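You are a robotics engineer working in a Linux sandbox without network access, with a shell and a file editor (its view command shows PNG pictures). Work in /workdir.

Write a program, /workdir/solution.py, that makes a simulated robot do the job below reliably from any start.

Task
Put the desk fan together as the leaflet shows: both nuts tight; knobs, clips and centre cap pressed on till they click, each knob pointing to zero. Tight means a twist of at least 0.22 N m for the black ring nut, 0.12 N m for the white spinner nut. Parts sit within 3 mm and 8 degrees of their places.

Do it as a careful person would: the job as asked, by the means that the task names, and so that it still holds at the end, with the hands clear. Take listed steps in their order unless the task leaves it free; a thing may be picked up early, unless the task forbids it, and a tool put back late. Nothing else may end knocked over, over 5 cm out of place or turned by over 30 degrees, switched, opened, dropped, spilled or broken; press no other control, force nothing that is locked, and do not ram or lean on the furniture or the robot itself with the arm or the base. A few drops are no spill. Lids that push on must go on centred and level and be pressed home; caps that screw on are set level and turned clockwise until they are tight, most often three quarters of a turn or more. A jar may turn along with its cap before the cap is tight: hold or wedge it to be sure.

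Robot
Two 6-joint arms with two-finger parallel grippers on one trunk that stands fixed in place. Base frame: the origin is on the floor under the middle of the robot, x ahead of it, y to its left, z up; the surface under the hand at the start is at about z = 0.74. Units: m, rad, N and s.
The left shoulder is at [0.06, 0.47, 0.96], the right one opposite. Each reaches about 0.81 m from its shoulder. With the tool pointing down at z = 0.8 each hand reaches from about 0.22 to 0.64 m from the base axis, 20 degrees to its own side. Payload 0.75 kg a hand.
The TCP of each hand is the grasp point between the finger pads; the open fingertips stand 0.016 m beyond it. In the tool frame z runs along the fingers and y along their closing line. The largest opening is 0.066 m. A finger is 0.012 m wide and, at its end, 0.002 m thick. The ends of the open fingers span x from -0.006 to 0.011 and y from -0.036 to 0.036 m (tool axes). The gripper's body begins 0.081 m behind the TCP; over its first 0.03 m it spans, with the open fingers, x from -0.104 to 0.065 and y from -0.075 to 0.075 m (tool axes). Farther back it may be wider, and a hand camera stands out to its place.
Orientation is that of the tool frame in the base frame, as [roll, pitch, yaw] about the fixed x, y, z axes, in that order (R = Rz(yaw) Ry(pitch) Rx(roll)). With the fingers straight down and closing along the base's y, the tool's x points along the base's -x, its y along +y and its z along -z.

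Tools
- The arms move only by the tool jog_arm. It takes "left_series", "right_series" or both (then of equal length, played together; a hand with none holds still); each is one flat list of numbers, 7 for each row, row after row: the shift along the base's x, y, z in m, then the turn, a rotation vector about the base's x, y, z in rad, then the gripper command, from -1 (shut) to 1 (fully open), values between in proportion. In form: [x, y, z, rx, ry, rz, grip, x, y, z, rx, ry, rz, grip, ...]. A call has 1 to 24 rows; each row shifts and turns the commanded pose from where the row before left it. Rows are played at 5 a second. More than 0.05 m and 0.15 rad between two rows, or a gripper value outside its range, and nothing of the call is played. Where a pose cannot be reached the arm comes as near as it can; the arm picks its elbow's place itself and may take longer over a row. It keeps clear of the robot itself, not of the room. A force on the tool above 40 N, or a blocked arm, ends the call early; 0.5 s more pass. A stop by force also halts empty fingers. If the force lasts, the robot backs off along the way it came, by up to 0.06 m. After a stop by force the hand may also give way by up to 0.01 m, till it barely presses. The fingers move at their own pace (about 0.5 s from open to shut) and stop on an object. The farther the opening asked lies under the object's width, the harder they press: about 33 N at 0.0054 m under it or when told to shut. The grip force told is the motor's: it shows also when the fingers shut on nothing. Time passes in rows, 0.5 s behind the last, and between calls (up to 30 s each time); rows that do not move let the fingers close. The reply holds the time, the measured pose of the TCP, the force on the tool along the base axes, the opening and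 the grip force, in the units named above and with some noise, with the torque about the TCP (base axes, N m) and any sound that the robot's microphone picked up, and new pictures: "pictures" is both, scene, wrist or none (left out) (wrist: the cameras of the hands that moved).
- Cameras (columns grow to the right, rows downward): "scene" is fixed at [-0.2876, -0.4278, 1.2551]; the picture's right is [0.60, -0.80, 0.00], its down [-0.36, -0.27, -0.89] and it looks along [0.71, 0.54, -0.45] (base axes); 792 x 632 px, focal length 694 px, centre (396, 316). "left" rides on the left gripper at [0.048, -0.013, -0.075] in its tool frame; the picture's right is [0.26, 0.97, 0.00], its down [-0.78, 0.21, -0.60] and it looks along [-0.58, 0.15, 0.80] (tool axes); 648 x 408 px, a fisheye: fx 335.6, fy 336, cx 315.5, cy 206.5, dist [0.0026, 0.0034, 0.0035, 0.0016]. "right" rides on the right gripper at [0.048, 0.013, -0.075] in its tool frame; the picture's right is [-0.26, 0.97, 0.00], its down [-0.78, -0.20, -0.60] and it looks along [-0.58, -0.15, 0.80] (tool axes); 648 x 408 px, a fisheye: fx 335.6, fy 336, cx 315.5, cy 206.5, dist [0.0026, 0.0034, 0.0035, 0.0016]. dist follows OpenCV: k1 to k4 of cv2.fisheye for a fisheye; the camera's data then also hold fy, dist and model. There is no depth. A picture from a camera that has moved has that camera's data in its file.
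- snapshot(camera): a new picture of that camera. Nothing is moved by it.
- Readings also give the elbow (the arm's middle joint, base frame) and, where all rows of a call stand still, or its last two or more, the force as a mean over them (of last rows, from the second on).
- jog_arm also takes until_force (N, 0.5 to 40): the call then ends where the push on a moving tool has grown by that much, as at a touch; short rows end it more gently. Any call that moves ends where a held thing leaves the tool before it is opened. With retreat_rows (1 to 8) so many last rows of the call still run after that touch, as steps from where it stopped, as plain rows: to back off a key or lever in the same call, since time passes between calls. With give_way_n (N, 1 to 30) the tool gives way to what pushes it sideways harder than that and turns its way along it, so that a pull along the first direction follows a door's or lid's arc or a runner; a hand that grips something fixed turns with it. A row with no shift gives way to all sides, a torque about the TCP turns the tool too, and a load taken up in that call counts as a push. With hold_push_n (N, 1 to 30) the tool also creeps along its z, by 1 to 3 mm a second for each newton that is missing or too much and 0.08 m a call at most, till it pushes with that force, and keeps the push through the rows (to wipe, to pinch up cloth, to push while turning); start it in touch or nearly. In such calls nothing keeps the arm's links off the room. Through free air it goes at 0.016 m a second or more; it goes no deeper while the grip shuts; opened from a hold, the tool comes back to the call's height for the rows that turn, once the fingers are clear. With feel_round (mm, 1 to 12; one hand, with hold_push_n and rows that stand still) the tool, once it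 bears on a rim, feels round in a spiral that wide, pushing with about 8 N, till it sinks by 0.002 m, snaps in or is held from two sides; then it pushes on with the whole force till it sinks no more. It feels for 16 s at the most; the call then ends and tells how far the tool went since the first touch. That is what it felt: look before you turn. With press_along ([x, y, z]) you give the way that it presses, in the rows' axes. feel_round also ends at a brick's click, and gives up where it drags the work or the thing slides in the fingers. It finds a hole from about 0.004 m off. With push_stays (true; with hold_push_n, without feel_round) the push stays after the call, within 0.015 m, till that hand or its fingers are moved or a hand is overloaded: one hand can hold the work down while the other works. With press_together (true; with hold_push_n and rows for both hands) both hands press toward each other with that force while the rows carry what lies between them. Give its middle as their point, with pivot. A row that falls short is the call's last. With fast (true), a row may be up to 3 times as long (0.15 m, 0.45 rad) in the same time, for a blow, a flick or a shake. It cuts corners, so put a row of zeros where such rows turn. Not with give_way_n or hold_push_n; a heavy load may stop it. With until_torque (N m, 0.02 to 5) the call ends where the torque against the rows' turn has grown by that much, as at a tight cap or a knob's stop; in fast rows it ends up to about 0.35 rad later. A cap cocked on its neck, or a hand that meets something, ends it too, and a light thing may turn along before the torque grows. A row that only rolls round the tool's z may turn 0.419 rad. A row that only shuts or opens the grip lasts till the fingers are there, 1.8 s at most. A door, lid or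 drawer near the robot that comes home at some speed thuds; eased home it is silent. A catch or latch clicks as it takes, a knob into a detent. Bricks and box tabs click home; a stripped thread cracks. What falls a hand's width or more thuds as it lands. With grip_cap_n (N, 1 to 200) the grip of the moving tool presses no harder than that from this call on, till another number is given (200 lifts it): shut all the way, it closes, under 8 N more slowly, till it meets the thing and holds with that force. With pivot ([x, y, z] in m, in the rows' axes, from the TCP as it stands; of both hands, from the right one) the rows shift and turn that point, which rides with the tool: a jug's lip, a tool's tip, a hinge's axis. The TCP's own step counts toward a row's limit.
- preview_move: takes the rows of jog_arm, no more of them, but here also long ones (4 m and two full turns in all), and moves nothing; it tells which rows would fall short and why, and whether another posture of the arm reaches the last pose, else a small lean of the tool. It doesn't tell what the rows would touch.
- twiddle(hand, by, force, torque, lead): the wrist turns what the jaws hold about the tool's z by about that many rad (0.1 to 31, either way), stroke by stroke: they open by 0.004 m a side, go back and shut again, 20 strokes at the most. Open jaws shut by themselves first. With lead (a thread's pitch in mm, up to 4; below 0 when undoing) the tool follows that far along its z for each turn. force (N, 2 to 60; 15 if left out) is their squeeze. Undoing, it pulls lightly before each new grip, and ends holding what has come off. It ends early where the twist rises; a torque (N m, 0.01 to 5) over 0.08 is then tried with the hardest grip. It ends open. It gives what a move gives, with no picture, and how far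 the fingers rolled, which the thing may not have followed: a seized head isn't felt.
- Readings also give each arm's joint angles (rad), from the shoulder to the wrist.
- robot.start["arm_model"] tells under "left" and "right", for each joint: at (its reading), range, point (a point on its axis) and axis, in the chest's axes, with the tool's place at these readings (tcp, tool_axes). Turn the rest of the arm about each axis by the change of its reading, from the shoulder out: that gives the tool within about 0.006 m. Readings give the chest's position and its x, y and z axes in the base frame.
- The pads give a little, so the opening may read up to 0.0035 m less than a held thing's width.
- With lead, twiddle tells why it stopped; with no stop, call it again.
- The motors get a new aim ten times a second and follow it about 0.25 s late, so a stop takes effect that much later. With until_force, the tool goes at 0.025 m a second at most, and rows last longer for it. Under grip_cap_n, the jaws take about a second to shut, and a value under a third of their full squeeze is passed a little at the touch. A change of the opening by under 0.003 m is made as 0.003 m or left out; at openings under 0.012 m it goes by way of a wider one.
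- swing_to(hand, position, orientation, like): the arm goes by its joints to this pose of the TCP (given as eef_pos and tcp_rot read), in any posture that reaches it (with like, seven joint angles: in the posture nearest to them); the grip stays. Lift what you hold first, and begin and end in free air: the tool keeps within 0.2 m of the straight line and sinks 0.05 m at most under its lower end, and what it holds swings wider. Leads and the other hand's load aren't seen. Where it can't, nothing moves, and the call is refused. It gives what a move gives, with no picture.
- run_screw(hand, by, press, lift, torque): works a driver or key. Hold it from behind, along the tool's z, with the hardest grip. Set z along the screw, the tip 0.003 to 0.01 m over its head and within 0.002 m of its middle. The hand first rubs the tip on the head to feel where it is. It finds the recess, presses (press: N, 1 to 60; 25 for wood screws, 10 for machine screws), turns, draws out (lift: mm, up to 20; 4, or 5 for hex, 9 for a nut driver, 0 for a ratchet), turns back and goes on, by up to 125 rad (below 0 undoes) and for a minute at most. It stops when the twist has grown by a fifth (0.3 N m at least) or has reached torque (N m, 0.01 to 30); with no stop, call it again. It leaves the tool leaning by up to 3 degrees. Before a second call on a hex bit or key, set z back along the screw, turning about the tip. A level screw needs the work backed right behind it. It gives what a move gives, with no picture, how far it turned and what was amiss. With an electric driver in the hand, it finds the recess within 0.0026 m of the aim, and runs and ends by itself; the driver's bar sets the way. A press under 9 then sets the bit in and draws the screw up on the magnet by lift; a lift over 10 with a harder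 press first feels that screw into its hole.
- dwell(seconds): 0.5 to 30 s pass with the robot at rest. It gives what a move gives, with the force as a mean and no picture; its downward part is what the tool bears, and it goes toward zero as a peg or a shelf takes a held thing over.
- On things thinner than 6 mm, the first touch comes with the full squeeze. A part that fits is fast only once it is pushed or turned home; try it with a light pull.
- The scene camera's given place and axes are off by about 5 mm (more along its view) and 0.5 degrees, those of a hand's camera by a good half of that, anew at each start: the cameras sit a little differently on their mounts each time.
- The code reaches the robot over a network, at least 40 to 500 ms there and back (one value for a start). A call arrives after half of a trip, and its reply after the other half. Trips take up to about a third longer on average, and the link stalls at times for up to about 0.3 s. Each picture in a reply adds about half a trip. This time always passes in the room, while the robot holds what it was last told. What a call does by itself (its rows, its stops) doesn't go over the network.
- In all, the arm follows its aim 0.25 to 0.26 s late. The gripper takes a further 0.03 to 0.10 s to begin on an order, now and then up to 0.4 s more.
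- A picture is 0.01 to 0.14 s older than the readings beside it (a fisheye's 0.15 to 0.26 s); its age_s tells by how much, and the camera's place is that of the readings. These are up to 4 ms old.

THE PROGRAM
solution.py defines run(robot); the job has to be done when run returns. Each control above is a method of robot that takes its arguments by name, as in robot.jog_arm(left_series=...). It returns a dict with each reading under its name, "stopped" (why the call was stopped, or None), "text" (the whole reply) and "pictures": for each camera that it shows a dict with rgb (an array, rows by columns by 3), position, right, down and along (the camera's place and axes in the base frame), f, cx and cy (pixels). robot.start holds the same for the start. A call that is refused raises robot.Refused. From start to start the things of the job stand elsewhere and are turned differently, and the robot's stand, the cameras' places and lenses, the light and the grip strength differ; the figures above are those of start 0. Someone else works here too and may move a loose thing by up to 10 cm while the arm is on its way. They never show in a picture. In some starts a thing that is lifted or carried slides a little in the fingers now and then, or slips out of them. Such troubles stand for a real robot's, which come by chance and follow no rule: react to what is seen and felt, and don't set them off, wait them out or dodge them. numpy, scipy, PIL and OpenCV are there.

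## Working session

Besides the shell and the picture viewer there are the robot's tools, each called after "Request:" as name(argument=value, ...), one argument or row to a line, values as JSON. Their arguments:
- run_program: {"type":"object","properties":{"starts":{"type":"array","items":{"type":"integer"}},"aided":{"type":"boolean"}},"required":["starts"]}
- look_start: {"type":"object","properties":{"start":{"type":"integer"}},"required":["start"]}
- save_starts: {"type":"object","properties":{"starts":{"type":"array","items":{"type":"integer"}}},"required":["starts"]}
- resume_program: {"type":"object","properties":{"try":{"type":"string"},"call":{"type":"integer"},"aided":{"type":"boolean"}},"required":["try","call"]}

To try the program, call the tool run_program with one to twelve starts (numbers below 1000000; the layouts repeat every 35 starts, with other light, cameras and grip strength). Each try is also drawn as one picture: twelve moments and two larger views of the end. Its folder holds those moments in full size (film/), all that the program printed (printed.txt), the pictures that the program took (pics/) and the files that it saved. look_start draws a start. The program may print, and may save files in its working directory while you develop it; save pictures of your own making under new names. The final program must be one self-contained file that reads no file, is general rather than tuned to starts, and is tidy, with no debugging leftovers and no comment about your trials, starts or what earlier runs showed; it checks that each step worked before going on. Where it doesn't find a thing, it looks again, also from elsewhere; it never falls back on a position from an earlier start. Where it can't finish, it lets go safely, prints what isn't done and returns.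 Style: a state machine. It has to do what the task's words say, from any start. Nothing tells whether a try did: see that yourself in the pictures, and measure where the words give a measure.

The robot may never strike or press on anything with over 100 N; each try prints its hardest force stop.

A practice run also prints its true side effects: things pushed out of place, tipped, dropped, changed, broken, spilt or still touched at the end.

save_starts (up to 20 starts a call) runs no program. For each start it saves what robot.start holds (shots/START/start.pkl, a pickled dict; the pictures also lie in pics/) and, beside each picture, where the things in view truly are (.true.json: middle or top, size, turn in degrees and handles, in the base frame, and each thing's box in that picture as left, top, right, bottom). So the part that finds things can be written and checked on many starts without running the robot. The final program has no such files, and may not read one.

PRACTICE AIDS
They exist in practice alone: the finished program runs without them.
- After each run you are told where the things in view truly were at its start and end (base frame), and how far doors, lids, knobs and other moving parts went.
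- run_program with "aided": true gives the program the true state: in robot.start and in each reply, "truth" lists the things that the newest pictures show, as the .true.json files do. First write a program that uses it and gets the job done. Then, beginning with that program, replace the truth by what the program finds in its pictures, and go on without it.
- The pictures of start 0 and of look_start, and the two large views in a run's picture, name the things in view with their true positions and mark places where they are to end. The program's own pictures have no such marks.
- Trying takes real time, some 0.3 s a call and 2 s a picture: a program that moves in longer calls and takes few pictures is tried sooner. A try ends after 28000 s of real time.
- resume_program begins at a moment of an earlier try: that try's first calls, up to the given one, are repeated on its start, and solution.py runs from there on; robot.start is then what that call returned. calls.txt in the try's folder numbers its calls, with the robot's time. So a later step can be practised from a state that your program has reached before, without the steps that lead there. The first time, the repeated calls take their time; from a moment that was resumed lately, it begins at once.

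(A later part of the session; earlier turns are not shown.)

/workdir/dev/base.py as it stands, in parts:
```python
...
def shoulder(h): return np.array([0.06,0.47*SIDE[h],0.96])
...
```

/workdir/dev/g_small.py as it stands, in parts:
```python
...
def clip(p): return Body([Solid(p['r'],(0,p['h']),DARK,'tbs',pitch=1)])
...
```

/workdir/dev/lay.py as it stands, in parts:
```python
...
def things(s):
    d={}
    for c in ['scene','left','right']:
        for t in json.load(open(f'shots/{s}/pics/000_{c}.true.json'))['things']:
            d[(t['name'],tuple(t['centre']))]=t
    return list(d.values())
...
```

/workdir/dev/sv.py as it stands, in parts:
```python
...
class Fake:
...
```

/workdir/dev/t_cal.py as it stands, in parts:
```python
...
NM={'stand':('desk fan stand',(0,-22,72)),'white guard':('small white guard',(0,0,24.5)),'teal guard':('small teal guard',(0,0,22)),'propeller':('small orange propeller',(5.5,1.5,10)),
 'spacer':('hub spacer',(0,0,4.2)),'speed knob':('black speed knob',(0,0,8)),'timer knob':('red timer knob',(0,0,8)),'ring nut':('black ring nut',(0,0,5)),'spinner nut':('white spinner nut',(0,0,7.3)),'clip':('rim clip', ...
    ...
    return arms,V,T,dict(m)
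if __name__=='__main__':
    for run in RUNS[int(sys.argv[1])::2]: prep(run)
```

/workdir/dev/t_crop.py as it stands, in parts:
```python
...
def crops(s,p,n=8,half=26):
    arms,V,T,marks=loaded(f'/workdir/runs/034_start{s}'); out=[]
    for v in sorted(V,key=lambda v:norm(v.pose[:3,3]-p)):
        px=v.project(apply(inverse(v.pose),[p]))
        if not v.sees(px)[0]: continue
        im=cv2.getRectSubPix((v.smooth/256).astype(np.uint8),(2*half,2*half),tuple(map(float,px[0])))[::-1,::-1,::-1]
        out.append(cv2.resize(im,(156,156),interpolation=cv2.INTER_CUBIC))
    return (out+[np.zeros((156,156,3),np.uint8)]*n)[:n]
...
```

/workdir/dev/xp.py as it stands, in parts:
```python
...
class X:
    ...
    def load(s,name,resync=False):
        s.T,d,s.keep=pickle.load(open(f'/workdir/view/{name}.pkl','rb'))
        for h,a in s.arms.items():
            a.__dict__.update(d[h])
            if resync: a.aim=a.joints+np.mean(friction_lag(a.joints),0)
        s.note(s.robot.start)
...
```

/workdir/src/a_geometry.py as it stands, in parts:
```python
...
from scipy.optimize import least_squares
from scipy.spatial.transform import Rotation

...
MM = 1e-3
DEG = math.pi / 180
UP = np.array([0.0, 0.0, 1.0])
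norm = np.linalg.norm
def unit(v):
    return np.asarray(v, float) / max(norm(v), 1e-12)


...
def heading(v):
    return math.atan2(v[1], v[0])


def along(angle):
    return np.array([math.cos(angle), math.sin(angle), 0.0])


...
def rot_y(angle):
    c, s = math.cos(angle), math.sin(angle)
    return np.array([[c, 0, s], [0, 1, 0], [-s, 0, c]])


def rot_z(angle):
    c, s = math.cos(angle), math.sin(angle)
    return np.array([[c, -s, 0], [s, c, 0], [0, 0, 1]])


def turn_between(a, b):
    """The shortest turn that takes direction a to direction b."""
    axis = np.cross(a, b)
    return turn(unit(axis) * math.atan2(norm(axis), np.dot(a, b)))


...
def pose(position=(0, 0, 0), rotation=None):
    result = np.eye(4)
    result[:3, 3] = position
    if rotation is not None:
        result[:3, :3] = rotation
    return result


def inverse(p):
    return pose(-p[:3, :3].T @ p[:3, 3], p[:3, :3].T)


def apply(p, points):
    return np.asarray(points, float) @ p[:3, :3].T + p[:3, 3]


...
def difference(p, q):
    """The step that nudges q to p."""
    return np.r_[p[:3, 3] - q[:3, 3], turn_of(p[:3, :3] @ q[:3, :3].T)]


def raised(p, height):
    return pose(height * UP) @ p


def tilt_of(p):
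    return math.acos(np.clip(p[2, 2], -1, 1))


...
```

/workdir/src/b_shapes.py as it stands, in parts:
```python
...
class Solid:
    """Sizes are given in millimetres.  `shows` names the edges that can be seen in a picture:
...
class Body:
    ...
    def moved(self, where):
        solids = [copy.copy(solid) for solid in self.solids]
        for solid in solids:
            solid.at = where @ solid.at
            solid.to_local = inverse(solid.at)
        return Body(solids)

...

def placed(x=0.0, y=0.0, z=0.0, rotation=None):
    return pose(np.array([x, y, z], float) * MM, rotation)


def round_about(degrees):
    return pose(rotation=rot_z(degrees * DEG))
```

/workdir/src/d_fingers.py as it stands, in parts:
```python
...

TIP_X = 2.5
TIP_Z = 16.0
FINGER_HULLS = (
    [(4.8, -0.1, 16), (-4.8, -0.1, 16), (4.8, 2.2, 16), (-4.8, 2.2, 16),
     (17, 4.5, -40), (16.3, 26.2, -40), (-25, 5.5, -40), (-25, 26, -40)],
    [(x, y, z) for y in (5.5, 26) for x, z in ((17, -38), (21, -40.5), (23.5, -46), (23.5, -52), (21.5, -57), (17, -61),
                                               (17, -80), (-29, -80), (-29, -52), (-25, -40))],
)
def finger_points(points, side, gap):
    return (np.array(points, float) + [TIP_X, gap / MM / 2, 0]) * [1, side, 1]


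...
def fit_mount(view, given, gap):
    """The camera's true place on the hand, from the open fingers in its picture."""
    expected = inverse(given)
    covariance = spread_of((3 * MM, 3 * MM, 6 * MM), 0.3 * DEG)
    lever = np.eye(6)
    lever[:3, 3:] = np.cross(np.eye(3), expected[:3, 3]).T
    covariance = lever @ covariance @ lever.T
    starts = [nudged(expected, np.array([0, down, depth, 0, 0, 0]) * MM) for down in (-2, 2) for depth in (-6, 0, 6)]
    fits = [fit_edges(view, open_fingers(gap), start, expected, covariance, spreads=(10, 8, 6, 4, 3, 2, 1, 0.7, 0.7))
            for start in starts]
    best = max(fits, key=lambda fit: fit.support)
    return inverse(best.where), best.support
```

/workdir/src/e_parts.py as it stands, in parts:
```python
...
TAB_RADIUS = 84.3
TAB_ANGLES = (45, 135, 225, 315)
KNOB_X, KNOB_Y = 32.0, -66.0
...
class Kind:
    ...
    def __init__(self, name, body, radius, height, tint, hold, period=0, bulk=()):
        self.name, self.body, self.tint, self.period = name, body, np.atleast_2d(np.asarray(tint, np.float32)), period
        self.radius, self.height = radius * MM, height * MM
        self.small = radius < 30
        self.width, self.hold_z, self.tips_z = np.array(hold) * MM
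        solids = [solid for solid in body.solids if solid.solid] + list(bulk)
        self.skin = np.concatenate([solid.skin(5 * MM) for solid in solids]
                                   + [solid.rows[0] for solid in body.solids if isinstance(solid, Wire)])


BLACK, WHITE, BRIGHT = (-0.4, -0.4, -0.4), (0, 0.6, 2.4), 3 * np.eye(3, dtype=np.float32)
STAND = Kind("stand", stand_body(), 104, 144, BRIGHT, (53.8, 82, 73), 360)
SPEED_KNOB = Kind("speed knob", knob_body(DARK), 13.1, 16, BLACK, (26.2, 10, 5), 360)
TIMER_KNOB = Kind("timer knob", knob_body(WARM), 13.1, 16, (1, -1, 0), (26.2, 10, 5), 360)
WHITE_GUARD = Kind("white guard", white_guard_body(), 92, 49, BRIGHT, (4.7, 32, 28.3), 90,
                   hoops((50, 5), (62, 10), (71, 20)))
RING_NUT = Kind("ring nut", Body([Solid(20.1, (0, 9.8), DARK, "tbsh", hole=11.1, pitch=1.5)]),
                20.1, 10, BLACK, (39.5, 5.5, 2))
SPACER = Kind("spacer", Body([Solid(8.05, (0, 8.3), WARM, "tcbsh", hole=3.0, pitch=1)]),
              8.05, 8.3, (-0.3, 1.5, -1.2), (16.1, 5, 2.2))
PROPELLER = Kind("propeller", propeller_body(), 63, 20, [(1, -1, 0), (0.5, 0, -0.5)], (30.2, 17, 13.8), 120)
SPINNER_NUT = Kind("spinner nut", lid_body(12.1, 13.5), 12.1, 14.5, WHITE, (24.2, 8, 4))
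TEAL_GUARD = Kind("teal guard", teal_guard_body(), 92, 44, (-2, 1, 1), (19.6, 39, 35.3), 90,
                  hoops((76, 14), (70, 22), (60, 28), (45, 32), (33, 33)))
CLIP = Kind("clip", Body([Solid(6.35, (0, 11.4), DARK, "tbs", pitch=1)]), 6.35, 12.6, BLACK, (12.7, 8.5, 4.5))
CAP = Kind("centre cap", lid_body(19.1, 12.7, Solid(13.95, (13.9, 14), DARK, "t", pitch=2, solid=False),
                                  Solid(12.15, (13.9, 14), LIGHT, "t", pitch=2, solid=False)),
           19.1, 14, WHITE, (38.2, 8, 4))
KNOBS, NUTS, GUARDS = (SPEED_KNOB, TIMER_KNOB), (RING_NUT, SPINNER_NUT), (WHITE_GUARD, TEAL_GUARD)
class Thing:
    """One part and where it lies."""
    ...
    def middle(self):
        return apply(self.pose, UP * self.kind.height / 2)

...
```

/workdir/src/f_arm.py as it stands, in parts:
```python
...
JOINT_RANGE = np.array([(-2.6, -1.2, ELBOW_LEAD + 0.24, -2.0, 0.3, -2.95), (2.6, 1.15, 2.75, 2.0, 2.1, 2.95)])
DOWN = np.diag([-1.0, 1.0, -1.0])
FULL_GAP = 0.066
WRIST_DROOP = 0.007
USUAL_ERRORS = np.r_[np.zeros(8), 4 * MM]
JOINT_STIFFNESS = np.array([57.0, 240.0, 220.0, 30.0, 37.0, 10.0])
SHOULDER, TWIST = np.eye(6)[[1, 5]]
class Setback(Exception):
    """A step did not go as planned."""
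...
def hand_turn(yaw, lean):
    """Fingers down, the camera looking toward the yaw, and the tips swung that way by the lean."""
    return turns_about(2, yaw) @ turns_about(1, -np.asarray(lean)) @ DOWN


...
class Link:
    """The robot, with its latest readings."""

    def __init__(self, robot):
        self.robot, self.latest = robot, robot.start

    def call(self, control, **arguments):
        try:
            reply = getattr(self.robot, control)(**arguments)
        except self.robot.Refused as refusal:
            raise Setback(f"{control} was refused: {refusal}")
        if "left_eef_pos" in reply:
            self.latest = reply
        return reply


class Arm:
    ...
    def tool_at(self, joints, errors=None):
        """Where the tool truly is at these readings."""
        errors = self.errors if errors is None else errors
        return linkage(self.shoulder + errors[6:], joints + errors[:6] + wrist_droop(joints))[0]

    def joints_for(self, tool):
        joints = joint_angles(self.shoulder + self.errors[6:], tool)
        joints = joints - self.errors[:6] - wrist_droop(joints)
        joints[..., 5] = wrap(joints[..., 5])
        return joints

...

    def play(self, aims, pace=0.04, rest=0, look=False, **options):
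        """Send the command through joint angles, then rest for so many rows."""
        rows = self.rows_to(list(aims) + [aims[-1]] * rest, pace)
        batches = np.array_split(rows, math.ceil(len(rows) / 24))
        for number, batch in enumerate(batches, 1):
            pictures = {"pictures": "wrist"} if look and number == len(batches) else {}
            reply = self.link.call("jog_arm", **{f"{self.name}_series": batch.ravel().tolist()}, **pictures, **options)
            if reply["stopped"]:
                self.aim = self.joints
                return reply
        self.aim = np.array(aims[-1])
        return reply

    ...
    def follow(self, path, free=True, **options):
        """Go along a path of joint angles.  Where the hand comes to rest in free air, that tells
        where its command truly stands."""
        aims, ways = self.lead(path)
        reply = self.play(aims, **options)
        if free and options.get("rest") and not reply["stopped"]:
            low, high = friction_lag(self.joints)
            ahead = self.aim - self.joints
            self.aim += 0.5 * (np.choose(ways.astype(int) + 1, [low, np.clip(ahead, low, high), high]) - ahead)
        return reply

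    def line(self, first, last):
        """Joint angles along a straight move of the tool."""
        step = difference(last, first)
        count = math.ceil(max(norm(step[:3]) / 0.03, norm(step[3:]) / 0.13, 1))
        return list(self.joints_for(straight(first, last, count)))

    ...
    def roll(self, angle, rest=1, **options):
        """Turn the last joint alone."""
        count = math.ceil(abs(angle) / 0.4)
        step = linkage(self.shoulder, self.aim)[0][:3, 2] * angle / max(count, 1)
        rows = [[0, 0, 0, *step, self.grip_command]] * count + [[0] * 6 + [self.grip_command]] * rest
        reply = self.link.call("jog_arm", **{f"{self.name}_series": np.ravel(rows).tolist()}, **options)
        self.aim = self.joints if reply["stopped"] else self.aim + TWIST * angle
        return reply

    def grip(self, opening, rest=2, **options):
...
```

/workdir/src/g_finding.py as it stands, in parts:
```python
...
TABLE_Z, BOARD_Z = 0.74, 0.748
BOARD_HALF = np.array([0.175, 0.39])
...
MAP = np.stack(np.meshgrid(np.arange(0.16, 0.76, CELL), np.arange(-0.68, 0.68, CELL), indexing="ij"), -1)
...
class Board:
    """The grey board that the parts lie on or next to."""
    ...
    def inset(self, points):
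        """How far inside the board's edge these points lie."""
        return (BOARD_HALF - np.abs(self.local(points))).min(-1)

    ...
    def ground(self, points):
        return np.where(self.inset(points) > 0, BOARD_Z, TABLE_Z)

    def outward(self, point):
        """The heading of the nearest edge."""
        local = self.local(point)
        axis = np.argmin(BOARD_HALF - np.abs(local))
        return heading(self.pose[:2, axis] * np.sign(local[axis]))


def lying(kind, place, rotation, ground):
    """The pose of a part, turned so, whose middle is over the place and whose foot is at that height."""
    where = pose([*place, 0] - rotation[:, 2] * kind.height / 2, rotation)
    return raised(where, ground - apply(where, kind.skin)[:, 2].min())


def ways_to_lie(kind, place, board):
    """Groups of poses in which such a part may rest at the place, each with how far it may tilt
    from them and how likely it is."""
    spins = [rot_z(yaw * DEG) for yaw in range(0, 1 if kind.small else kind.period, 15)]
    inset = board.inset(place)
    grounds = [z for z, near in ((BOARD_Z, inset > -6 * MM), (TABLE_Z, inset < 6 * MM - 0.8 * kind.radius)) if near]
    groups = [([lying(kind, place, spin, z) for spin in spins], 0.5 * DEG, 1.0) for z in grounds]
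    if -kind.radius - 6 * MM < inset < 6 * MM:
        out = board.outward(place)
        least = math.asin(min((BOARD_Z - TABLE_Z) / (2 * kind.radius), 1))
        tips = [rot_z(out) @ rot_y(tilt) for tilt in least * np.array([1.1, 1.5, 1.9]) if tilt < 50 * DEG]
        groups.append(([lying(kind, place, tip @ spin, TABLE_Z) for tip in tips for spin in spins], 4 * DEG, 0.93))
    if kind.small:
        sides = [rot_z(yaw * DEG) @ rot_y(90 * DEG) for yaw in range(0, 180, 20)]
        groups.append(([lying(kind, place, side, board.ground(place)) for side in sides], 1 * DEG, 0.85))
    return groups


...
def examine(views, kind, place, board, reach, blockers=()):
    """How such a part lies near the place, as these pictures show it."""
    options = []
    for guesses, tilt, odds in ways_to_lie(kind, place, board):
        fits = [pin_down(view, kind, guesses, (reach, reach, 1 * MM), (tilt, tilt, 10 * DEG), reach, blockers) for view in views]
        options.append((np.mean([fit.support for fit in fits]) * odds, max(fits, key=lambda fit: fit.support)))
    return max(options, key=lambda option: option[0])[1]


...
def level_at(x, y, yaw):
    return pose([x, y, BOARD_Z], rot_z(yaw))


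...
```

```bash
cd /workdir; python3 - <<'E'
s=open('src/a_geometry.py').read()
s=s.replace("from scipy.spatial.transform import Rotation","from scipy.spatial import ConvexHull\nfrom scipy.spatial.transform import Rotation")
open('src/a_geometry.py','w').write(s)

s=open('src/e_parts.py').read()
s=s.replace('''                                   + [solid.rows[0] for solid in body.solids if isinstance(solid, Wire)])
''','''                                   + [solid.rows[0] for solid in body.solids if isinstance(solid, Wire)])
        self.hull = Hull(self.skin)
        self.opening = min(self.width + 14 * MM, FULL_GAP)
        self.release = min(self.width + 10 * MM, FULL_GAP)
        self.hover = max(35 * MM, self.height - self.tips_z + 15 * MM)
''')
open('src/e_parts.py','w').write(s)

s=open('src/b_shapes.py').read()
s=s.replace('''def placed(x=0.0''','''class Hull:
    """The convex hull of some points."""

    def __init__(self, points):
        self.planes = np.unique(np.round(ConvexHull(points).equations, 5), axis=0)
        self.bounds = np.min(points, 0) - 20 * MM, np.max(points, 0) + 20 * MM

    def distance(self, points):
        """About how far the nearest of these points lies from it, up to two centimetres."""
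        near = points[((points > self.bounds[0]) & (points < self.bounds[1])).all(1)]
        return (near @ self.planes[:, :3].T + self.planes[:, 3]).max(1).min(initial=20 * MM)


def placed(x=0.0''')
open('src/b_shapes.py','w').write(s)

s=open('src/d_fingers.py').read()
s=s.replace("TIP_X = 2.5\n","FULL_GAP = 0.066\nTIP_X = 2.5\n")
open('src/d_fingers.py','w').write(s)

s=open('src/f_arm.py').read()
s=s.replace("FULL_GAP = 0.066\n","")
s=s.replace('''        self.robot, self.latest = robot, robot.start
''','''        self.robot, self.latest = robot, robot.start
        self.clicks = 0
''')
s=s.replace('''            self.latest = reply
        return reply
''','''            self.latest = reply
        self.clicks += sum(line.startswith("heard") and ("snap" in line or "click" in line) for line in reply["text"].splitlines())
        return reply
''')
s=s.replace('''    """The robot, with its latest readings."""''','''    """The robot, with its latest readings and a count of the clicks that it has heard."""''')
s=s.replace('''            reply = self.link.call("jog_arm", **{f"{self.name}_series": batch.ravel().tolist()}, **pictures, **options)
            if reply["stopped"]:
                self.aim = self.joints
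                return reply
''','''            reply = self.send(batch, **pictures, **options)
            if reply["stopped"]:
                return reply
''')
s=s.replace('''    def play(self, aims''','''    def send(self, rows, **options):
        """Play rows.  A stop that was not asked for is a setback."""
        reply = self.link.call("jog_arm", **{f"{self.name}_series": np.ravel(rows).tolist()}, **options)
        if reply["stopped"]:
            self.aim = self.joints
            if not {"until_torque", "feel_round"} & set(options):
                raise Setback(reply["stopped"])
        return reply

    def play(self, aims''')
s=s.replace('''        reply = self.link.call("jog_arm", **{f"{self.name}_series": np.ravel(rows).tolist()}, **options)
        self.aim = self.joints if reply["stopped"] else self.aim + TWIST * angle
        return reply
''','''        reply = self.send(rows, **options)
        if not reply["stopped"]:
            self.aim = self.aim + TWIST * angle
        return reply
''')
s=s.replace('''        if free and options.get("rest") and not reply["stopped"]:''','''        if free and options.get("rest"):''')
open('src/f_arm.py','w').write(s)

s=open('src/g_finding.py').read()
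s=s.replace("((BOARD_Z, inset > -6 * MM), (TABLE_Z, inset < 6 * MM - 0.8 * kind.radius))","((BOARD_Z, inset > -10 * MM), (TABLE_Z, inset < 10 * MM - 0.8 * kind.radius))")
s=s.replace("if -kind.radius - 6 * MM < inset < 6 * MM:","if -kind.radius - 10 * MM < inset < 10 * MM:")
s=s.replace('''        options.append((np.mean([fit.support for fit in fits]) * odds, max(fits, key=lambda fit: fit.support)))
''','''        best = max(fits, key=lambda fit: fit.support)
        apart = np.mean([min(norm(Thing(kind, fit.pose).middle - Thing(kind, best.pose).middle), 8 * MM) for fit in fits])
        options.append((np.mean([fit.support for fit in fits]) * odds - apart / (25 * MM), best))
''')
s=s.replace("return np.where(self.inset(points) > 0, BOARD_Z, TABLE_Z)","return np.where(self.inset(points) > -3 * MM, BOARD_Z, TABLE_Z)")
open('src/g_finding.py','w').write(s)
E
cat > src/h_room.py <<'E'
from g_finding import *  # BUILD-DROP

# ----------------------------------------------------------------------------------------------
# The fan as it grows, and the choice of grasps and ways that keep clear of everything.
# ----------------------------------------------------------------------------------------------

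ORDER = (SPEED_KNOB, TIMER_KNOB, WHITE_GUARD, RING_NUT, SPACER, PROPELLER, SPINNER_NUT, TEAL_GUARD,
         CLIP, CLIP, CLIP, CLIP, CAP)


class Seat:
    """Where a part goes.  Heights of its underside above the stand's, in millimetres: at the top of
    what it must pass, at the mouth of its fit, where it rests unforced, and where it ends."""

    def __init__(self, top, mouth, rest, end, places=((0, 0),)):
        self.top, self.mouth, self.rest, self.end = np.array([top, mouth, rest, end]) * MM
        self.places = [placed(x, y, end) for x, y in places]


SEATS = {
    SPEED_KNOB: Seat(30.5, 30.5, 22.5, 21.5, [(-KNOB_X, KNOB_Y)]),
    TIMER_KNOB: Seat(30.5, 30.5, 22.5, 21.5, [(KNOB_X, KNOB_Y)]),
    WHITE_GUARD: Seat(144, 93.1, 87.8, 87.8),
    RING_NUT: Seat(144, 106.4, 98.7, 93.5),
    SPACER: Seat(144, 144, 105.5, 105.5),
    PROPELLER: Seat(144, 144, 114, 114),
    SPINNER_NUT: Seat(144, 144, 141.5, 134.5),
    TEAL_GUARD: Seat(149, 136.8, 124.3, 124.3),
    CLIP: Seat(136.8, 136.8, 130.5, 129, [TAB_RADIUS * along(angle * DEG)[:2] for angle in TAB_ANGLES]),
    CAP: Seat(167.8, 167.8, 159.5, 157.5),
}
BLADE_DISC = Solid(62, (4, 16), shows="")
PINS = Body(WHITE_GUARD.body.solids[3::2])
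NECK_AND_SHAFT = Body(STAND.body.solids[4:6])


class Fan:
    """The stand and the parts on it, whose poses are given in the stand's frame."""

    def __init__(self, where, parts=()):
        self.pose, self.parts = where, list(parts)

    def has(self, kind):
        return any(part.kind is kind for part in self.parts)

    def free_seats(self, kind):
        return [seat for seat in SEATS[kind].places
                if all(norm(seat[:3, 3] - part.pose[:3, 3]) > 3 * MM for part in self.parts if part.kind is kind)]

    def at_turn_of(self, kind):
        """The fan as it will be when this kind of part is put on."""
        fan = Fan(self.pose, self.parts)
        for earlier in ORDER[len(self.parts):ORDER.index(kind)]:
            fan.parts.append(Thing(earlier, fan.free_seats(earlier)[0]))
        return fan

    @property
    def body(self):
        """What shows of it from above."""
        shown = {part.kind: part.kind.body for part in self.parts}
        shown[PROPELLER] = Body([PROPELLER.body.solids[0], BLADE_DISC])
        body, hidden = STAND.body, ()
        if self.has(WHITE_GUARD):
            body, hidden = NECK_AND_SHAFT, KNOBS
        if self.has(TEAL_GUARD):
            body, hidden, shown[WHITE_GUARD] = Body([]), (*KNOBS, *NUTS, SPACER, PROPELLER), PINS
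        return sum((shown[part.kind].moved(part.pose) for part in self.parts if part.kind not in hidden), body)

    @property
    def skin(self):
        skins = [apply(part.pose, BLADE_DISC.skin(8 * MM)) if part.kind is PROPELLER else part.skin for part in self.parts]
        return apply(self.pose, np.concatenate([STAND.skin, *skins]))

    def goals(self, kind):
        """The poses in which the part may be put on."""
        step = kind.period if kind in KNOBS + GUARDS else 10
        return np.array([self.pose @ seat @ round_about(yaw) for seat in self.free_seats(kind) for yaw in range(0, 360, step)])


def corners(*spans):
    return np.stack(np.meshgrid(*spans), -1).reshape(-1, 3) * MM


FINGERS = [Hull(finger_points(hull, 1, 0) * MM) for hull in FINGER_HULLS]
HAND_CORNERS = corners((-104, 65), (-75, 75), (-81, -135))
HAND = [Hull(HAND_CORNERS), Hull(corners((-50, 50), (-50, 50), (-135, -250)))]
LEANS = np.array([0, 10, 20, 30, 40, 48, -10, -20, -30]) * DEG


def clearance(tool, gap, points):
    """The room that the hand has among these points and over the board, beyond what its big parts need."""
    local = apply(inverse(tool), points)
    beside = np.c_[local[:, 0], np.abs(local[:, 1]) - gap / 2, local[:, 2]]
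    return min(FINGERS[0].distance(beside), FINGERS[1].distance(beside) - 2 * MM,
               *(hull.distance(local) - 5 * MM for hull in HAND), apply(tool, HAND_CORNERS)[:, 2].min() - BOARD_Z - 10 * MM)


def crowding(room, least):
    """The cost of having so little room."""
    return math.inf if room < least else max(0.0, 1 - (room - least) / (5 * MM)) ** 2


def strain(arm, tools):
    """The cost of the arm's postures for these poses of the tool."""
    joints = arm.joints_for(tools)
    slack = arm.slack(joints)
    cost = 2 * np.maximum(0.3 - slack, 0) + 0.1 * joints[..., 3] ** 2 + 0.01 * joints[..., 5] ** 2
    return np.where(slack > 0.02, cost, np.inf)


def as_held(kind, held):
    """A part's pose in the tool's frame once the pads have centred it and set it square."""
    if kind is WHITE_GUARD:
        return held
    axis = held[:3, 2]
    rotation = turn_between(axis, unit(axis * [1, 0, 1])) @ held[:3, :3]
    return pose(apply(held, UP * kind.hold_z) * [1, 0, 1] - rotation[:, 2] * kind.hold_z, rotation)


def grasps(thing, board, leans):
    """Poses of the tool that pinch the part with the closing line level, and their costs."""
    kind, axis, tipped = thing.kind, thing.pose[:3, 2], tilt_of(thing.pose) > 50 * DEG
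    if kind is WHITE_GUARD:
        rims = [thing.pose @ round_about(side + aside) for side in range(0, 360, 90) for aside in (-15, 0, 15)]
        spots = [(apply(rim, (74.2 * MM, 0, kind.hold_z)), heading(rim[:3, 1] * sense)) for rim in rims for sense in (1, -1)]
    else:
        centre = thing.middle if tipped else apply(thing.pose, UP * kind.hold_z)
        spots = [(centre, (0 if thing.upright else heading(axis)) + yaw * DEG) for yaw in range(0, 360, 10)]
    pad = pose((0 if kind in NUTS else -TIP_X * MM, 0, kind.hold_z - kind.tips_z - TIP_Z * MM))
    tips = corners((TIP_X - 4.8, TIP_X + 4.8), np.outer([-1, 1], [kind.width, kind.opening + 4 * MM]).ravel() / 2 / MM, TIP_Z)
    options = []
    for centre, yaw in spots:
        skew = abs(axis @ along(yaw + math.pi / 2))
        for lean in leans if skew < (0.1 if tipped else 0.35) else ():
            tool = pose(centre, hand_turn(yaw, lean)) @ pad
            ends = apply(tool, tips)
            lift = max(0.0, (board.ground(ends) + 1.5 * MM - ends[:, 2]).max())
            if ends[:, 2].min() + lift < thing.skin[:, 2].max() - 2.5 * MM:
                options.append((raised(tool, lift), max(0.8 * lean, -1.3 * lean) + 2 * skew + lift / (8 * MM)))
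    return np.reshape([tool for tool, _ in options], (-1, 4, 4)), np.array([cost for _, cost in options])


class Plan:
    """Which arm takes a part how, and where it puts it: on the fan, or down on the board."""

    def __init__(self, arm, grasp, goal, mounts, cost):
        self.arm, self.grasp, self.goal, self.mounts, self.cost = arm, grasp, goal, mounts, cost


class Room:
    """What is known of the table: the board, the fan and the loose parts."""

    def __init__(self, arms, board, fan, things):
        self.arms, self.board, self.fan, self.things = arms, board, fan, things
        across, up = np.meshgrid(np.arange(-0.36, 0.37, 0.012), np.arange(0.0, 0.27, 0.012))
        behind = BOARD_HALF[0] + 0.035 + 0.5 * up
        self.leaflet = apply(board.pose, np.stack([behind, across, up + TABLE_Z - BOARD_Z], -1).reshape(-1, 3))

    def obstacles(self, without=None, near=None, fan=True):
        skins = [thing.skin for thing in self.things if thing is not without] + [self.fan.skin] * fan
        points = np.concatenate([self.leaflet, *skins])
        return points if near is None else points[norm(points[:, :2] - near[:2], axis=1) < 0.28]

    def at_turn_of(self, thing, stand=None):
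        """The room as it will be when this part is put on, with the stand at that pose."""
        room = copy.copy(self)
        room.fan = self.fan.at_turn_of(thing.kind)
        room.fan.pose = self.fan.pose if stand is None else stand
        room.things = [other for other in self.things if ORDER.index(other.kind) >= ORDER.index(thing.kind)]
        return room

    def pick_cost(self, thing, tool, around):
        kind, own = thing.kind, thing.skin
        cost = crowding(min(clearance(raised(tool, h), kind.opening, around) for h in (0, kind.hover)), 2.5 * MM)
        if kind is PROPELLER:
            blades = own[norm(kind.skin[:, :2], axis=1) > 16 * MM]
            return cost + 0.5 * crowding(min(clearance(tool, gap, blades) for gap in (kind.width, kind.opening)), 0.5 * MM)
        return cost + (math.inf if clearance(tool, kind.opening, own) < 0.5 * MM else 0)

    def goal_costs(self, arm, kind, ends, goals, mounts):
        """The costs of these poses of the tool at the goals, as far as posture and sight go."""
        seat = SEATS[kind]
        rise = seat.top - seat.end + 12 * MM if mounts else 30 * MM
        costs = strain(arm, ends) + strain(arm, raised(ends, rise))
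        if mounts and kind in NUTS:
            costs += np.abs(arm.joints_for(ends)[..., 5] - FIRST_TWIST)
        if mounts and kind in (*KNOBS, CLIP):
            inward = self.fan.pose[:2, 3] - goals[:, :2, 3]
            facing = -(ends[..., :2, 0] * inward).sum(-1) / norm(inward, axis=-1) / norm(ends[..., :2, 0], axis=-1)
            costs += np.where(facing > (-1 if kind is CLIP else -0.3), 0.3 * (1 - facing), np.inf)
        return costs, rise

    def best_plan(self, thing, goals, mounts, near=None, holder=None):
        """The cheapest way to take the part to one of the goals.  `near` is a plan to stay close
        to, and `holder` an arm that holds the part already."""
        kind, best = thing.kind, None
        around, there = self.obstacles(thing, thing.middle), self.obstacles(thing, goals[0, :3, 3])
        leans = LEANS[:1] if mounts and kind in NUTS else LEANS
        tools, own_costs = (holder.tool[None], np.zeros(1)) if holder else grasps(thing, self.board, leans)
        if not len(tools):
            return None
        helds = [inverse(tool) @ thing.pose for tool in tools]
        ends = goals[None] @ np.array([inverse(held if holder else as_held(kind, held)) for held in helds])[:, None]
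        picks, places = {}, {}
        for arm in [holder] if holder else self.arms:
            costs = own_costs + (0 if holder else strain(arm, tools) + strain(arm, raised(tools, kind.hover)))
            if near:
                costs = costs + [0.3 * (arm is not near.arm or norm(difference(tool, near.grasp)) > 0.1) for tool in tools]
            at_goals, rise = self.goal_costs(arm, kind, ends, goals, mounts)
            costs = costs[:, None] + at_goals
            for i, j in zip(*np.unravel_index(np.argsort(costs, axis=None), costs.shape)):
                if costs[i, j] >= (best.cost if best else math.inf):
                    break
                if i not in picks:
                    picks[i] = 0 if holder else self.pick_cost(thing, tools[i], around)
                if picks[i] < math.inf:
                    key = np.round(ends[i, j] * 1000).astype(int).tobytes()
                    if key not in places:
                        room = min(clearance(raised(ends[i, j], h), kind.release, there) for h in (0, rise / 2, rise))
                        places[key] = crowding(room, (-1 if holder else 1) * MM if mounts else 4 * MM)
                    cost = costs[i, j] + picks[i] + places[key]
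                    if cost < (best.cost if best else math.inf):
                        best = Plan(arm, tools[i], goals[j], mounts, cost)
        return best

    def mounting(self, thing, **options):
        """A plan that takes the part straight onto the fan."""
        return self.best_plan(thing, self.fan.goals(thing.kind), True, **options) if thing.upright else None

    def free_spots(self, thing, stand, reserved):
        """Places on the board with room for the part and for the hand, the handiest first."""
        radius = thing.kind.radius
        spots = MAP[::15, ::15].reshape(-1, 2)
        spots = spots[(self.board.inset(spots) > radius + 20 * MM) & (norm(spots - stand[:2, 3], axis=1) > 0.13 + radius)]
        taken = np.concatenate([self.obstacles(thing), *reserved])[::3, :2]
        room = np.array([norm(taken - spot, axis=1).min() for spot in spots]) - radius
        reach = np.min([norm(spots - arm.shoulder[:2], axis=1) for arm in self.arms], 0)
        costs = norm(spots - thing.middle[:2], axis=1) + np.abs(reach - 0.45) + 5 * np.maximum(0.07 - room, 0)
        return [spots[k] for k in np.argsort(costs) if room[k] > 25 * MM]

    def ferrying(self, thing, stand, reserved=(), **options):
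        """A plan that sets the part down where it can be taken onto the fan, or else nearer to that.
        One that lies on its side or its top is turned as far toward upright as the wrist allows."""
        kind, tilt = thing.kind, tilt_of(thing.pose)
        spin = rot_y(-tilt) @ rot_z(-heading(thing.pose[:3, 2])) @ thing.pose[:3, :3]
        tip = rot_y(tilt - 65 * DEG) @ spin if tilt > 70 * DEG else np.eye(3)
        later, wanted = self.at_turn_of(thing, stand), None
        later.things = [other for other in later.things if other is not thing]

        def goals_at(spot, yaws):
            return np.array([lying(kind, spot, rot_z(yaw * DEG) @ tip, BOARD_Z) for yaw in yaws])

        def onward(spot, yaw):
            return later.mounting(Thing(kind, level_at(*spot, yaw * DEG)))

        spots, yaws = self.free_spots(thing, stand, reserved), range(0, 360, 30)
        for spot in spots[:60:2]:
            if kind in KNOBS:
                costs = {yaw: plan.cost for yaw in yaws if (plan := onward(spot, yaw))}
                good = [yaw for yaw in costs if costs[yaw] < min(costs.values()) + 0.4]
            else:
                good = yaws if onward(spot, 0) else ()
            if good:
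                wanted = spot if wanted is None else wanted
                if plan := self.best_plan(thing, goals_at(spot, good), False, **options):
                    return plan
        helper = max(self.arms, key=lambda arm: norm(arm.shoulder - thing.middle)).shoulder[:2]
        for spot in sorted(spots, key=lambda spot: norm(spot - (helper if wanted is None else wanted)))[::2]:
            if plan := self.best_plan(thing, goals_at(spot, yaws), False, **options):
                return plan
        return None

    def route(self, arm, target, load=None, held=None):
        """Joint angles that take the tool to the target at the lowest height that is clear."""
        def aloft(tool, height):
            tool = raised(tool, max(0.0, height - tool[2, 3]))
            for _ in range(60):
                if arm.joints_for(tool)[2] > JOINT_RANGE[0, 2]:
                    break
                tool = pose(3 * MM * unit((arm.shoulder - tool[:3, 3]) * [1, 1, 0])) @ tool
            return tool

        def clear(tool):
            carried = load and (load.kind.hull.distance(apply(inverse(tool @ held), points)) < 15 * MM
                                or apply(tool @ held, load.kind.skin)[:, 2].min() < BOARD_Z + 15 * MM)
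            return not carried and tool[2, 3] > BOARD_Z + 35 * MM and clearance(tool, max(arm.opening, arm.gap), points) > 12 * MM

        here, points = arm.tool, self.obstacles(load)
        for height in (0.0, 0.83, 0.87, 0.91, 0.95, 0.98, 1.01):
            first, last = aloft(here, height), aloft(target, height)
            start, end = arm.joints_for(first), arm.joints_for(last)
            count = 2 + int(norm(first[:3, 3] - last[:3, 3]) / 0.015 + np.abs(end - start).max() / 0.15)
            if all(map(clear, arm.tool_at(np.linspace(start, end, count)))):
                break
        return arm.line(here, first) + [start, end, end] + arm.line(last, target)
E
sed -i 's/^LEANS = np.array(\[0, 10/FIRST_TWIST, LAST_TWIST = -2.6, 2.5\nLEANS = np.array([0, 10/' src/h_room.py
cat > dev/t_plan.py <<'E'
from t_cal import *
from h_room import *
from lay import things as truths
import os; os.chdir('/workdir')
KINDS={k.name:k for k in ORDER+(STAND,)}
def true_room(s):
    link=Link(Fake(pickle.load(open(f'shots/{s}/start.pkl','rb')))); arms=[Arm(link,h) for h in('left','right')]
    T=truths(s); b=[t for t in T if 'board' in t['name']][0]; board=Board.__new__(Board); board.pose=pose([*b['centre'][:2],BOARD_Z],rot_z((b['yaw']+90)*DEG)); things=[]
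    for k,(n,c) in NM.items():
        for t in T:
            if t['name']==n:
                R=rot_z(board.outward(np.array(t['centre'])))@rot_y(t['tilt']*DEG)@rot_z(t['yaw']*DEG-board.outward(np.array(t['centre'])))
                things.append(Thing(KINDS[k],pose(np.array(t['centre'])-R@np.array(c)*MM,R)))
    stand=[t for t in things if t.kind is STAND][0]; things.remove(stand)
    return Room(arms,board,Fan(stand.pose),things)
def desc(p):
    if p is None: return 'NONE'
    T=p.grasp; return f"{p.arm.name[0]}{math.asin(np.clip(T[2,0],-1,1))/-DEG:.0f}/{p.cost:.1f}"+('' if p.mounts else str(tuple(int(x) for x in p.goal[:2,3]*1e3)))
if __name__=='__main__':
  for s in range(int(sys.argv[1]),35,2):
    room=true_room(s); t0=time.time(); x=max(.355,room.board.pose[0,3]-.175+.07); room.fan.pose=level_at(x,0,-math.pi/2); out=[]
    for th in sorted(room.things,key=lambda t:ORDER.index(t.kind)):
        p=room.at_turn_of(th).mounting(th) or room.ferrying(th,room.fan.pose); out.append(th.kind.name[:3]+' '+desc(p))
    print(s,' '.join(out),round(time.time()-t0),flush=True)
E
cd dev; (timeout 550 python3 t_plan.py 0 > /tmp/o0 2>&1 &  timeout 550 python3 t_plan.py 1 > /tmp/o1 2>&1; wait); cat /tmp/o0 /tmp/o1 | cut -c1-260
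```

```text
0 spe NONE tim r-10/0.3(400, -229) whi l-0/0.0 rin l-0/0.7 spa l-10/0.7 pro l-0/0.0 spi l-0/0.2(460, 400) tea r10/0.1 cli l40/1.6 cli r40/1.5 cli r-0/0.5 cli r-0/0.6 cen r-0/0.2 104
2 spe r30/1.2 tim NONE whi l30/0.6 rin l-0/0.7 spa NONE pro NONE spi l-0/0.2 tea r10/0.1 cli NONE cli r20/0.8 cli r-0/0.6 cli r-0/0.6 cen r10/0.6 243
4 spe l-0/0.1(340, 160) tim r20/0.6 whi l-0/0.0 rin l-0/1.0 spa l-0/0.4 pro l-0/0.0 spi l-0/0.3 tea r20/0.4 cli NONE cli l10/0.8 cli l40/1.9(460, 100) cli r48/1.9 cen NONE 113
6 spe l20/0.7 tim r-10/0.4(400, -169) whi l-0/0.0 rin l-0/1.5 spa l-0/0.4 pro l-0/0.0 spi l-0/0.1(400, 160) tea r10/0.1 cli r10/0.8 cli l-10/0.9(400, 160) cli r30/1.6 cli r-0/0.7 cen r-0/0.2 11
1 spe l-10/0.5(370, 160) tim r20/0.7 whi l-0/0.0 rin l-0/0.7 spa l-0/0.4 pro l-0/0.1 spi l-0/0.0(310, 160) tea r10/0.2 cli r40/2.2 cli NONE cli r40/1.8 cli r20/0.9 cen r-0/0.2 77
3 spe r20/0.7 tim r48/2.9 whi l-0/0.0 rin l-0/0.1(370, 160) spa l30/1.4 pro l-0/0.0 spi NONE tea r10/0.1 cli r-0/0.6 cli r48/1.9 cli r10/0.7 cli r-0/0.7 cen r-0/0.2 21
5 spe l20/0.6 tim l30/1.1 whi l-0/0.0 rin l-0/0.1(490, 490) spa l-0/0.4 pro l-0/0.2 spi l-0/0.2 tea r30/1.0 cli l-0/0.6 cli r-10/1.2 cli r40/1.9 cli r48/2.1 cen r-0/0.3 6
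7 spe l-0/0.3(340, 310) tim l30/1.3(310, -139) whi l-0/0.0 rin l-0/0.7 spa r40/2.8 pro l-0/0.0 spi l-0/0.1 tea r10/0.1 cli r10/0.5 cli r-0/0.5 cli r10/0.7 cli r10/0.7 cen r-0/0.3 10
9 spe l40/3.3(490, -49) tim r-0/0.1(370, -169) whi l-0/0.0 rin l20/0.7(580, 280) spa l-0/0.4 pro l-0/0.0 spi NONE tea r10/0.1 cli r10/0.9 cli NONE cli r-10/1.4 cli r-0/0.5 cen r-0/0.2 105
11 spe l20/0.6 tim l30/3.5 whi l-0/0.0 rin l-0/1.1 spa l-0/0.4 pro l-0/0.1 spi l-0/0.2 tea r20/0.3 cli r-0/0.7 cli r10/0.7 cli r40/1.5 cli r-0/0.8 cen r-0/0.2 6
13 spe l10/0.9(370, 160) tim l30/1.1 whi l-0/0.0 rin l30/1.9(340, 160) spa l-0/0.4 pro l-0/0.0 spi NONE tea r10/0.1 cli r10/0.8 cli r-0/0.6 cli r-0/0.6 cli r-0/0.5 cen r-0/0.2 17
15 spe l30/1.5 tim r-0/0.0(400, -289) whi l-0/0.0 rin l-0/0.7 spa l10/0.9 pro l-0/0.0 spi l10/0.3(400, 160) tea r10/0.3 cli r-10/0.6(370, -139) cli r-0/0.6 cli r-0/0.6 cli r10/0.6 cen r-0/0.2 12
17 spe l-10/0.3(460, 340) tim NONE whi l-0/0.0 rin l-0/0.9 spa l30/1.8 pro l-0/0.0 spi l-0/0.2 tea r10/0.1 cli r48/2.0 cli r10/0.8 cli r-10/1.6 cli r-0/0.6 cen r-0/0.1(490, -349) 114
19 spe l10/0.3(310, 160) tim r20/0.6 whi l-0/0.0 rin l20/0.6(370, 250) pro NONE spi l-0/0.2 tea r10/0.1 cli r-10/1.3 cli r48/1.9 cli r-0/0.8 cli r10/0.8 cen r-0/0.2 11
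21 spe r20/1.0 tim r30/1.7 whi l-0/0.0 rin l-0/0.2(460, 280) spa l-20/1.1 pro l-0/0.0 spi l-0/0.2 tea r10/0.1 cli NONE cli r-0/0.5 cli r30/1.8 cli r-10/1.4 cen r-0/0.5 79
23 spe r20/0.7 tim l30/1.6 whi l-0/0.0 rin l-0/0.7 spa l-30/1.5 pro l-0/0.1 spi l-0/0.2 tea r10/0.1 cli r-0/0.6 cli r-0/0.8 cli r10/0.8 cli r40/1.5 cen r-0/0.3 6
```

```bash
cd /workdir; python3 - <<'E'
s=open('src/h_room.py').read()
a=s.index('    options = []\n    for centre, yaw in spots:'); b=s.index('class Plan:')
s=s[:a]+'''    centres, yaws = (np.repeat(column, len(leans), 0) for column in zip(*spots))
    leans = np.tile(leans, len(spots))
    tools = np.tile(np.eye(4), (len(leans), 1, 1))
    tools[:, :3, :3], tools[:, :3, 3] = hand_turn(yaws, leans), centres
    tools = tools @ pad
    ends = tips @ np.swapaxes(tools[:, :3, :3], 1, 2) + tools[:, None, :3, 3]
    lifts = np.maximum((board.ground(ends) + 1.5 * MM - ends[..., 2]).max(1), 0)
    tools[:, 2, 3] += lifts
    skews = np.abs(tools[:, :3, 1] @ axis)
    usable = (skews < (0.1 if tipped else 0.35)) & (ends[..., 2].min(1) + lifts < thing.skin[:, 2].max() - 2.5 * MM)
    return tools[usable], (np.maximum(0.8 * leans, -1.3 * leans) + 2 * skews + lifts / (8 * MM))[usable]


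'''+s[b:]
s=s.replace('''        spots, yaws = self.free_spots(thing, stand, reserved), range(0, 360, 30)
        for spot in spots[:60:2]:
            if kind in KNOBS:
                costs = {yaw: plan.cost for yaw in yaws if (plan := onward(spot, yaw))}
                good = [yaw for yaw in costs if costs[yaw] < min(costs.values()) + 0.4]
            else:
                good = yaws if onward(spot, 0) else ()
            if good:
                wanted = spot if wanted is None else wanted
                if plan := self.best_plan(thing, goals_at(spot, good), False, **options):
                    return plan
        helper = max(self.arms, key=lambda arm: norm(arm.shoulder - thing.middle)).shoulder[:2]
        for spot in sorted(spots, key=lambda spot: norm(spot - (helper if wanted is None else wanted)))[::2]:
            if plan := self.best_plan(thing, goals_at(spot, yaws), False, **options):
                return plan
        return None
''','''        if "holder" not in options and not self.can_pick(thing):
            return None
        spots, yaws, plans = self.free_spots(thing, stand, reserved), range(0, 360, 30), []
        for spot in spots[::2]:
            plan = self.best_plan(thing, goals_at(spot, yaws), False, **options)
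            if plan is None:
                continue
            plans.append(plan)
            costs = {yaw: then.cost for yaw in (yaws if kind in KNOBS else [0]) if (then := onward(spot, yaw))}
            if costs and kind in KNOBS:
                good = [yaw for yaw in costs if costs[yaw] < min(costs.values()) + 0.4]
                plan = self.best_plan(thing, goals_at(spot, good), False, **options)
            if costs and plan:
                return plan
            if len(plans) > (8 if kind in KNOBS else 40):
                break
        return min(plans, key=lambda plan: plan.cost + 10 * max(norm(plan.goal[:3, 3] - arm.shoulder) for arm in self.arms),
                   default=None)
''')
s=s.replace("        later, wanted = self.at_turn_of(thing, stand), None\n","        later = self.at_turn_of(thing, stand)\n")
s=s.replace("or else nearer to that.","or else between the arms.")
s=s.replace('''    def goal_costs(''','''    def can_pick(self, thing):
        tools, around = grasps(thing, self.board, LEANS)[0], self.obstacles(thing, thing.middle)
        reached = np.min([strain(arm, tools) + strain(arm, raised(tools, thing.kind.hover)) for arm in self.arms], 0) < math.inf
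        return any(self.pick_cost(thing, tool, around) < math.inf for tool in tools[reached])

    def goal_costs(''')
open('src/h_room.py','w').write(s)
s=open('dev/t_plan.py').read()
s=s.replace("out.append(th.kind.name[:3]+' '+desc(p))","out.append(th.kind.name[:3]+' '+desc(p)) if p is None or not p.mounts or p.cost>2 else None\n        if p is None: out.append(f'[{(th.middle[:2]*1e3).round()} tilt {tilt_of(th.pose)/DEG:.0f} inset {room.board.inset(th.middle)*1e3:.0f} fan {norm(th.middle[:2]-room.fan.pose[:2,3])*1e3:.0f} pick {room.can_pick(th)}]')")
open('dev/t_plan.py','w').write(s)
E
cd dev; (timeout 550 python3 t_plan.py 0 > /tmp/o0 2>&1 &  timeout 550 python3 t_plan.py 1 > /tmp/o1 2>&1; wait); cat /tmp/o0 /tmp/o1 | cut -c1-300
```

```text
0 spe NONE [[271. -14.] tilt 31 inset -6 fan 85 pick False] tim r-10/0.3(400, -229) spi l-0/0.2(460, 400) 10
2 tim NONE [[379.  38.] tilt 0 inset 102 fan 45 pick False] spa NONE [[278.  49.] tilt 0 inset 1 fan 91 pick False] pro NONE [[623. 243.] tilt 11 inset -3 fan 362 pick True] cli NONE [[279. -15.] tilt 0 inset 2 fan 77 pick False] 8
4 spe l-0/0.1(340, 160) cli NONE [[355.  14.] tilt 0 inset 78 fan 14 pick False] cli l40/1.9(460, 100) cen NONE [[325. -40.] tilt 0 inset 48 fan 50 pick False] 13
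6 tim r-10/0.4(400, -169) spi l-0/0.1(400, 160) cli l-10/0.9(400, 160) 11
8 tim l30/1.6(550, 190) rin l10/0.3(340, 490) cli NONE [[297.  15.] tilt 0 inset 20 fan 60 pick False] cen NONE [[401.  13.] tilt 0 inset 124 fan 48 pick False] 9
10 tim NONE [[407.  44.] tilt 0 inset 131 fan 68 pick False] rin l-0/0.1(550, 280) spi NONE [[262.  21.] tilt 0 inset -15 fan 95 pick False] cli NONE [[332.  13.] tilt 0 inset 55 fan 26 pick False] 9
12 tim NONE [[318.  45.] tilt 0 inset 39 fan 58 pick False] cli l30/1.4(490, 40) cli NONE [[396.   7.] tilt 0 inset 116 fan 42 pick False] 7
14 spe NONE [[634.  32.] tilt 0 inset 4 fan 278 pick False] cli l48/2.5 5
16 tim r20/1.3(490, -49) rin l20/0.5(520, 370) cen r-0/0.2(340, -289) 6
18 tim NONE [[289. -12.] tilt 0 inset 17 fan 67 pick False] 7
20 spa l-30/2.1 cli r48/2.1 6
22 spe l-0/0.3(430, 400) tim r-0/0.0(340, -169) rin l-0/0.2(490, 370) cli NONE [[379. -18.] tilt 0 inset 102 fan 30 pick False] cli NONE [[319.  32.] tilt 0 inset 42 fan 48 pick False] 13
24 spe r48/2.6(550, -49) spi l-0/0.1(460, 400) cli r48/2.6 cli r48/2.1 7
26 spe r-10/0.4(310, -139) tim l-0/0.4(460, 250) rin l-0/0.0(460, 280) 11
28 spe NONE [[311.  -5.] tilt 0 inset 36 fan 44 pick False] rin NONE [[626.  49.] tilt 0 inset 1 fan 275 pick False] cli NONE [[279.  36.] tilt 0 inset 3 fan 84 pick False] 7
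30 spe NONE [[375.  26.] tilt 0 inset 96 fan 33 pick False] rin l-10/0.7(490, 400) cli NONE [[653. -90.] tilt 180 inset -25 fan 311 pick False] 5
32 spa l30/0.7(401, 400) 5
34 cli l20/0.7(430, 130) cli r48/2.2 cen NONE [[368. -52.] tilt 0 inset 78 fan 53 pick False] 9
1 spe l-10/0.5(370, 160) spi l-0/0.0(310, 160) cli r40/2.2 cli NONE [[309. -39.] tilt 0 inset 40 fan 60 pick False] 10
3 tim r48/2.9 rin l-0/0.1(370, 160) spi NONE [[337.  62.] tilt 0 inset 64 fan 65 pick False] 5
5 rin l-0/0.1(490, 490) cli r48/2.1 6
7 spe l-0/0.3(340, 310) tim l30/1.3(310, -139) spa r40/2.8 10
9 spe l40/3.3(490, -49) tim r-0/0.1(370, -169) rin l20/0.7(580, 280) spi NONE [[337.  10.] tilt 0 inset 60 fan 21 pick False] cli NONE [[405. -31.] tilt 0 inset 128 fan 59 pick False] 13
11 tim l30/3.5 6
13 spe l10/0.9(370, 160) rin l30/1.9(340, 160) spi NONE [[633. 180.] tilt 36 inset -6 fan 331 pick True] 11
15 tim r-0/0.0(400, -289) spi l10/0.3(400, 160) cli r-10/0.6(370, -139) 9
17 spe l-10/0.3(460, 340) tim NONE [[367. -19.] tilt 0 inset 90 fan 22 pick False] cen r-0/0.1(490, -349) 9
19 spe l10/0.3(310, 160) rin l20/0.6(370, 250) pro NONE [[354.  10.] tilt 0 inset 80 fan 10 pick False] 11
21 rin l-0/0.2(460, 280) cli NONE [[351. -32.] tilt 0 inset 68 fan 32 pick False] 6
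23  6
25 rin l-0/0.1(460, 370) cli r48/2.1 cli NONE [[268. -71.] tilt 90 inset -14 fan 112 pick False] cli NONE [[397. -11.] tilt 0 inset 115 fan 43 pick False] cen r-0/0.0(340, -169) 6
27 tim r40/2.3 rin NONE [[322.  67.] tilt 0 inset 45 fan 75 pick False] spa l40/2.2 5
29 cli r48/2.3 6
31 spe r20/2.0(490, -49) tim NONE [[296. -21.] tilt 0 inset 31 fan 63 pick False] spi l10/0.2(460, 310) 9
33 tim NONE [[349. -66.] tilt 0 inset 17 fan 85 pick False] rin l20/0.8(550, 100) spi l-0/0.0(370, 160) cli l-30/2.4 cen NONE [[325.  42.] tilt 20 inset -7 fan 88 pick False] 10
```

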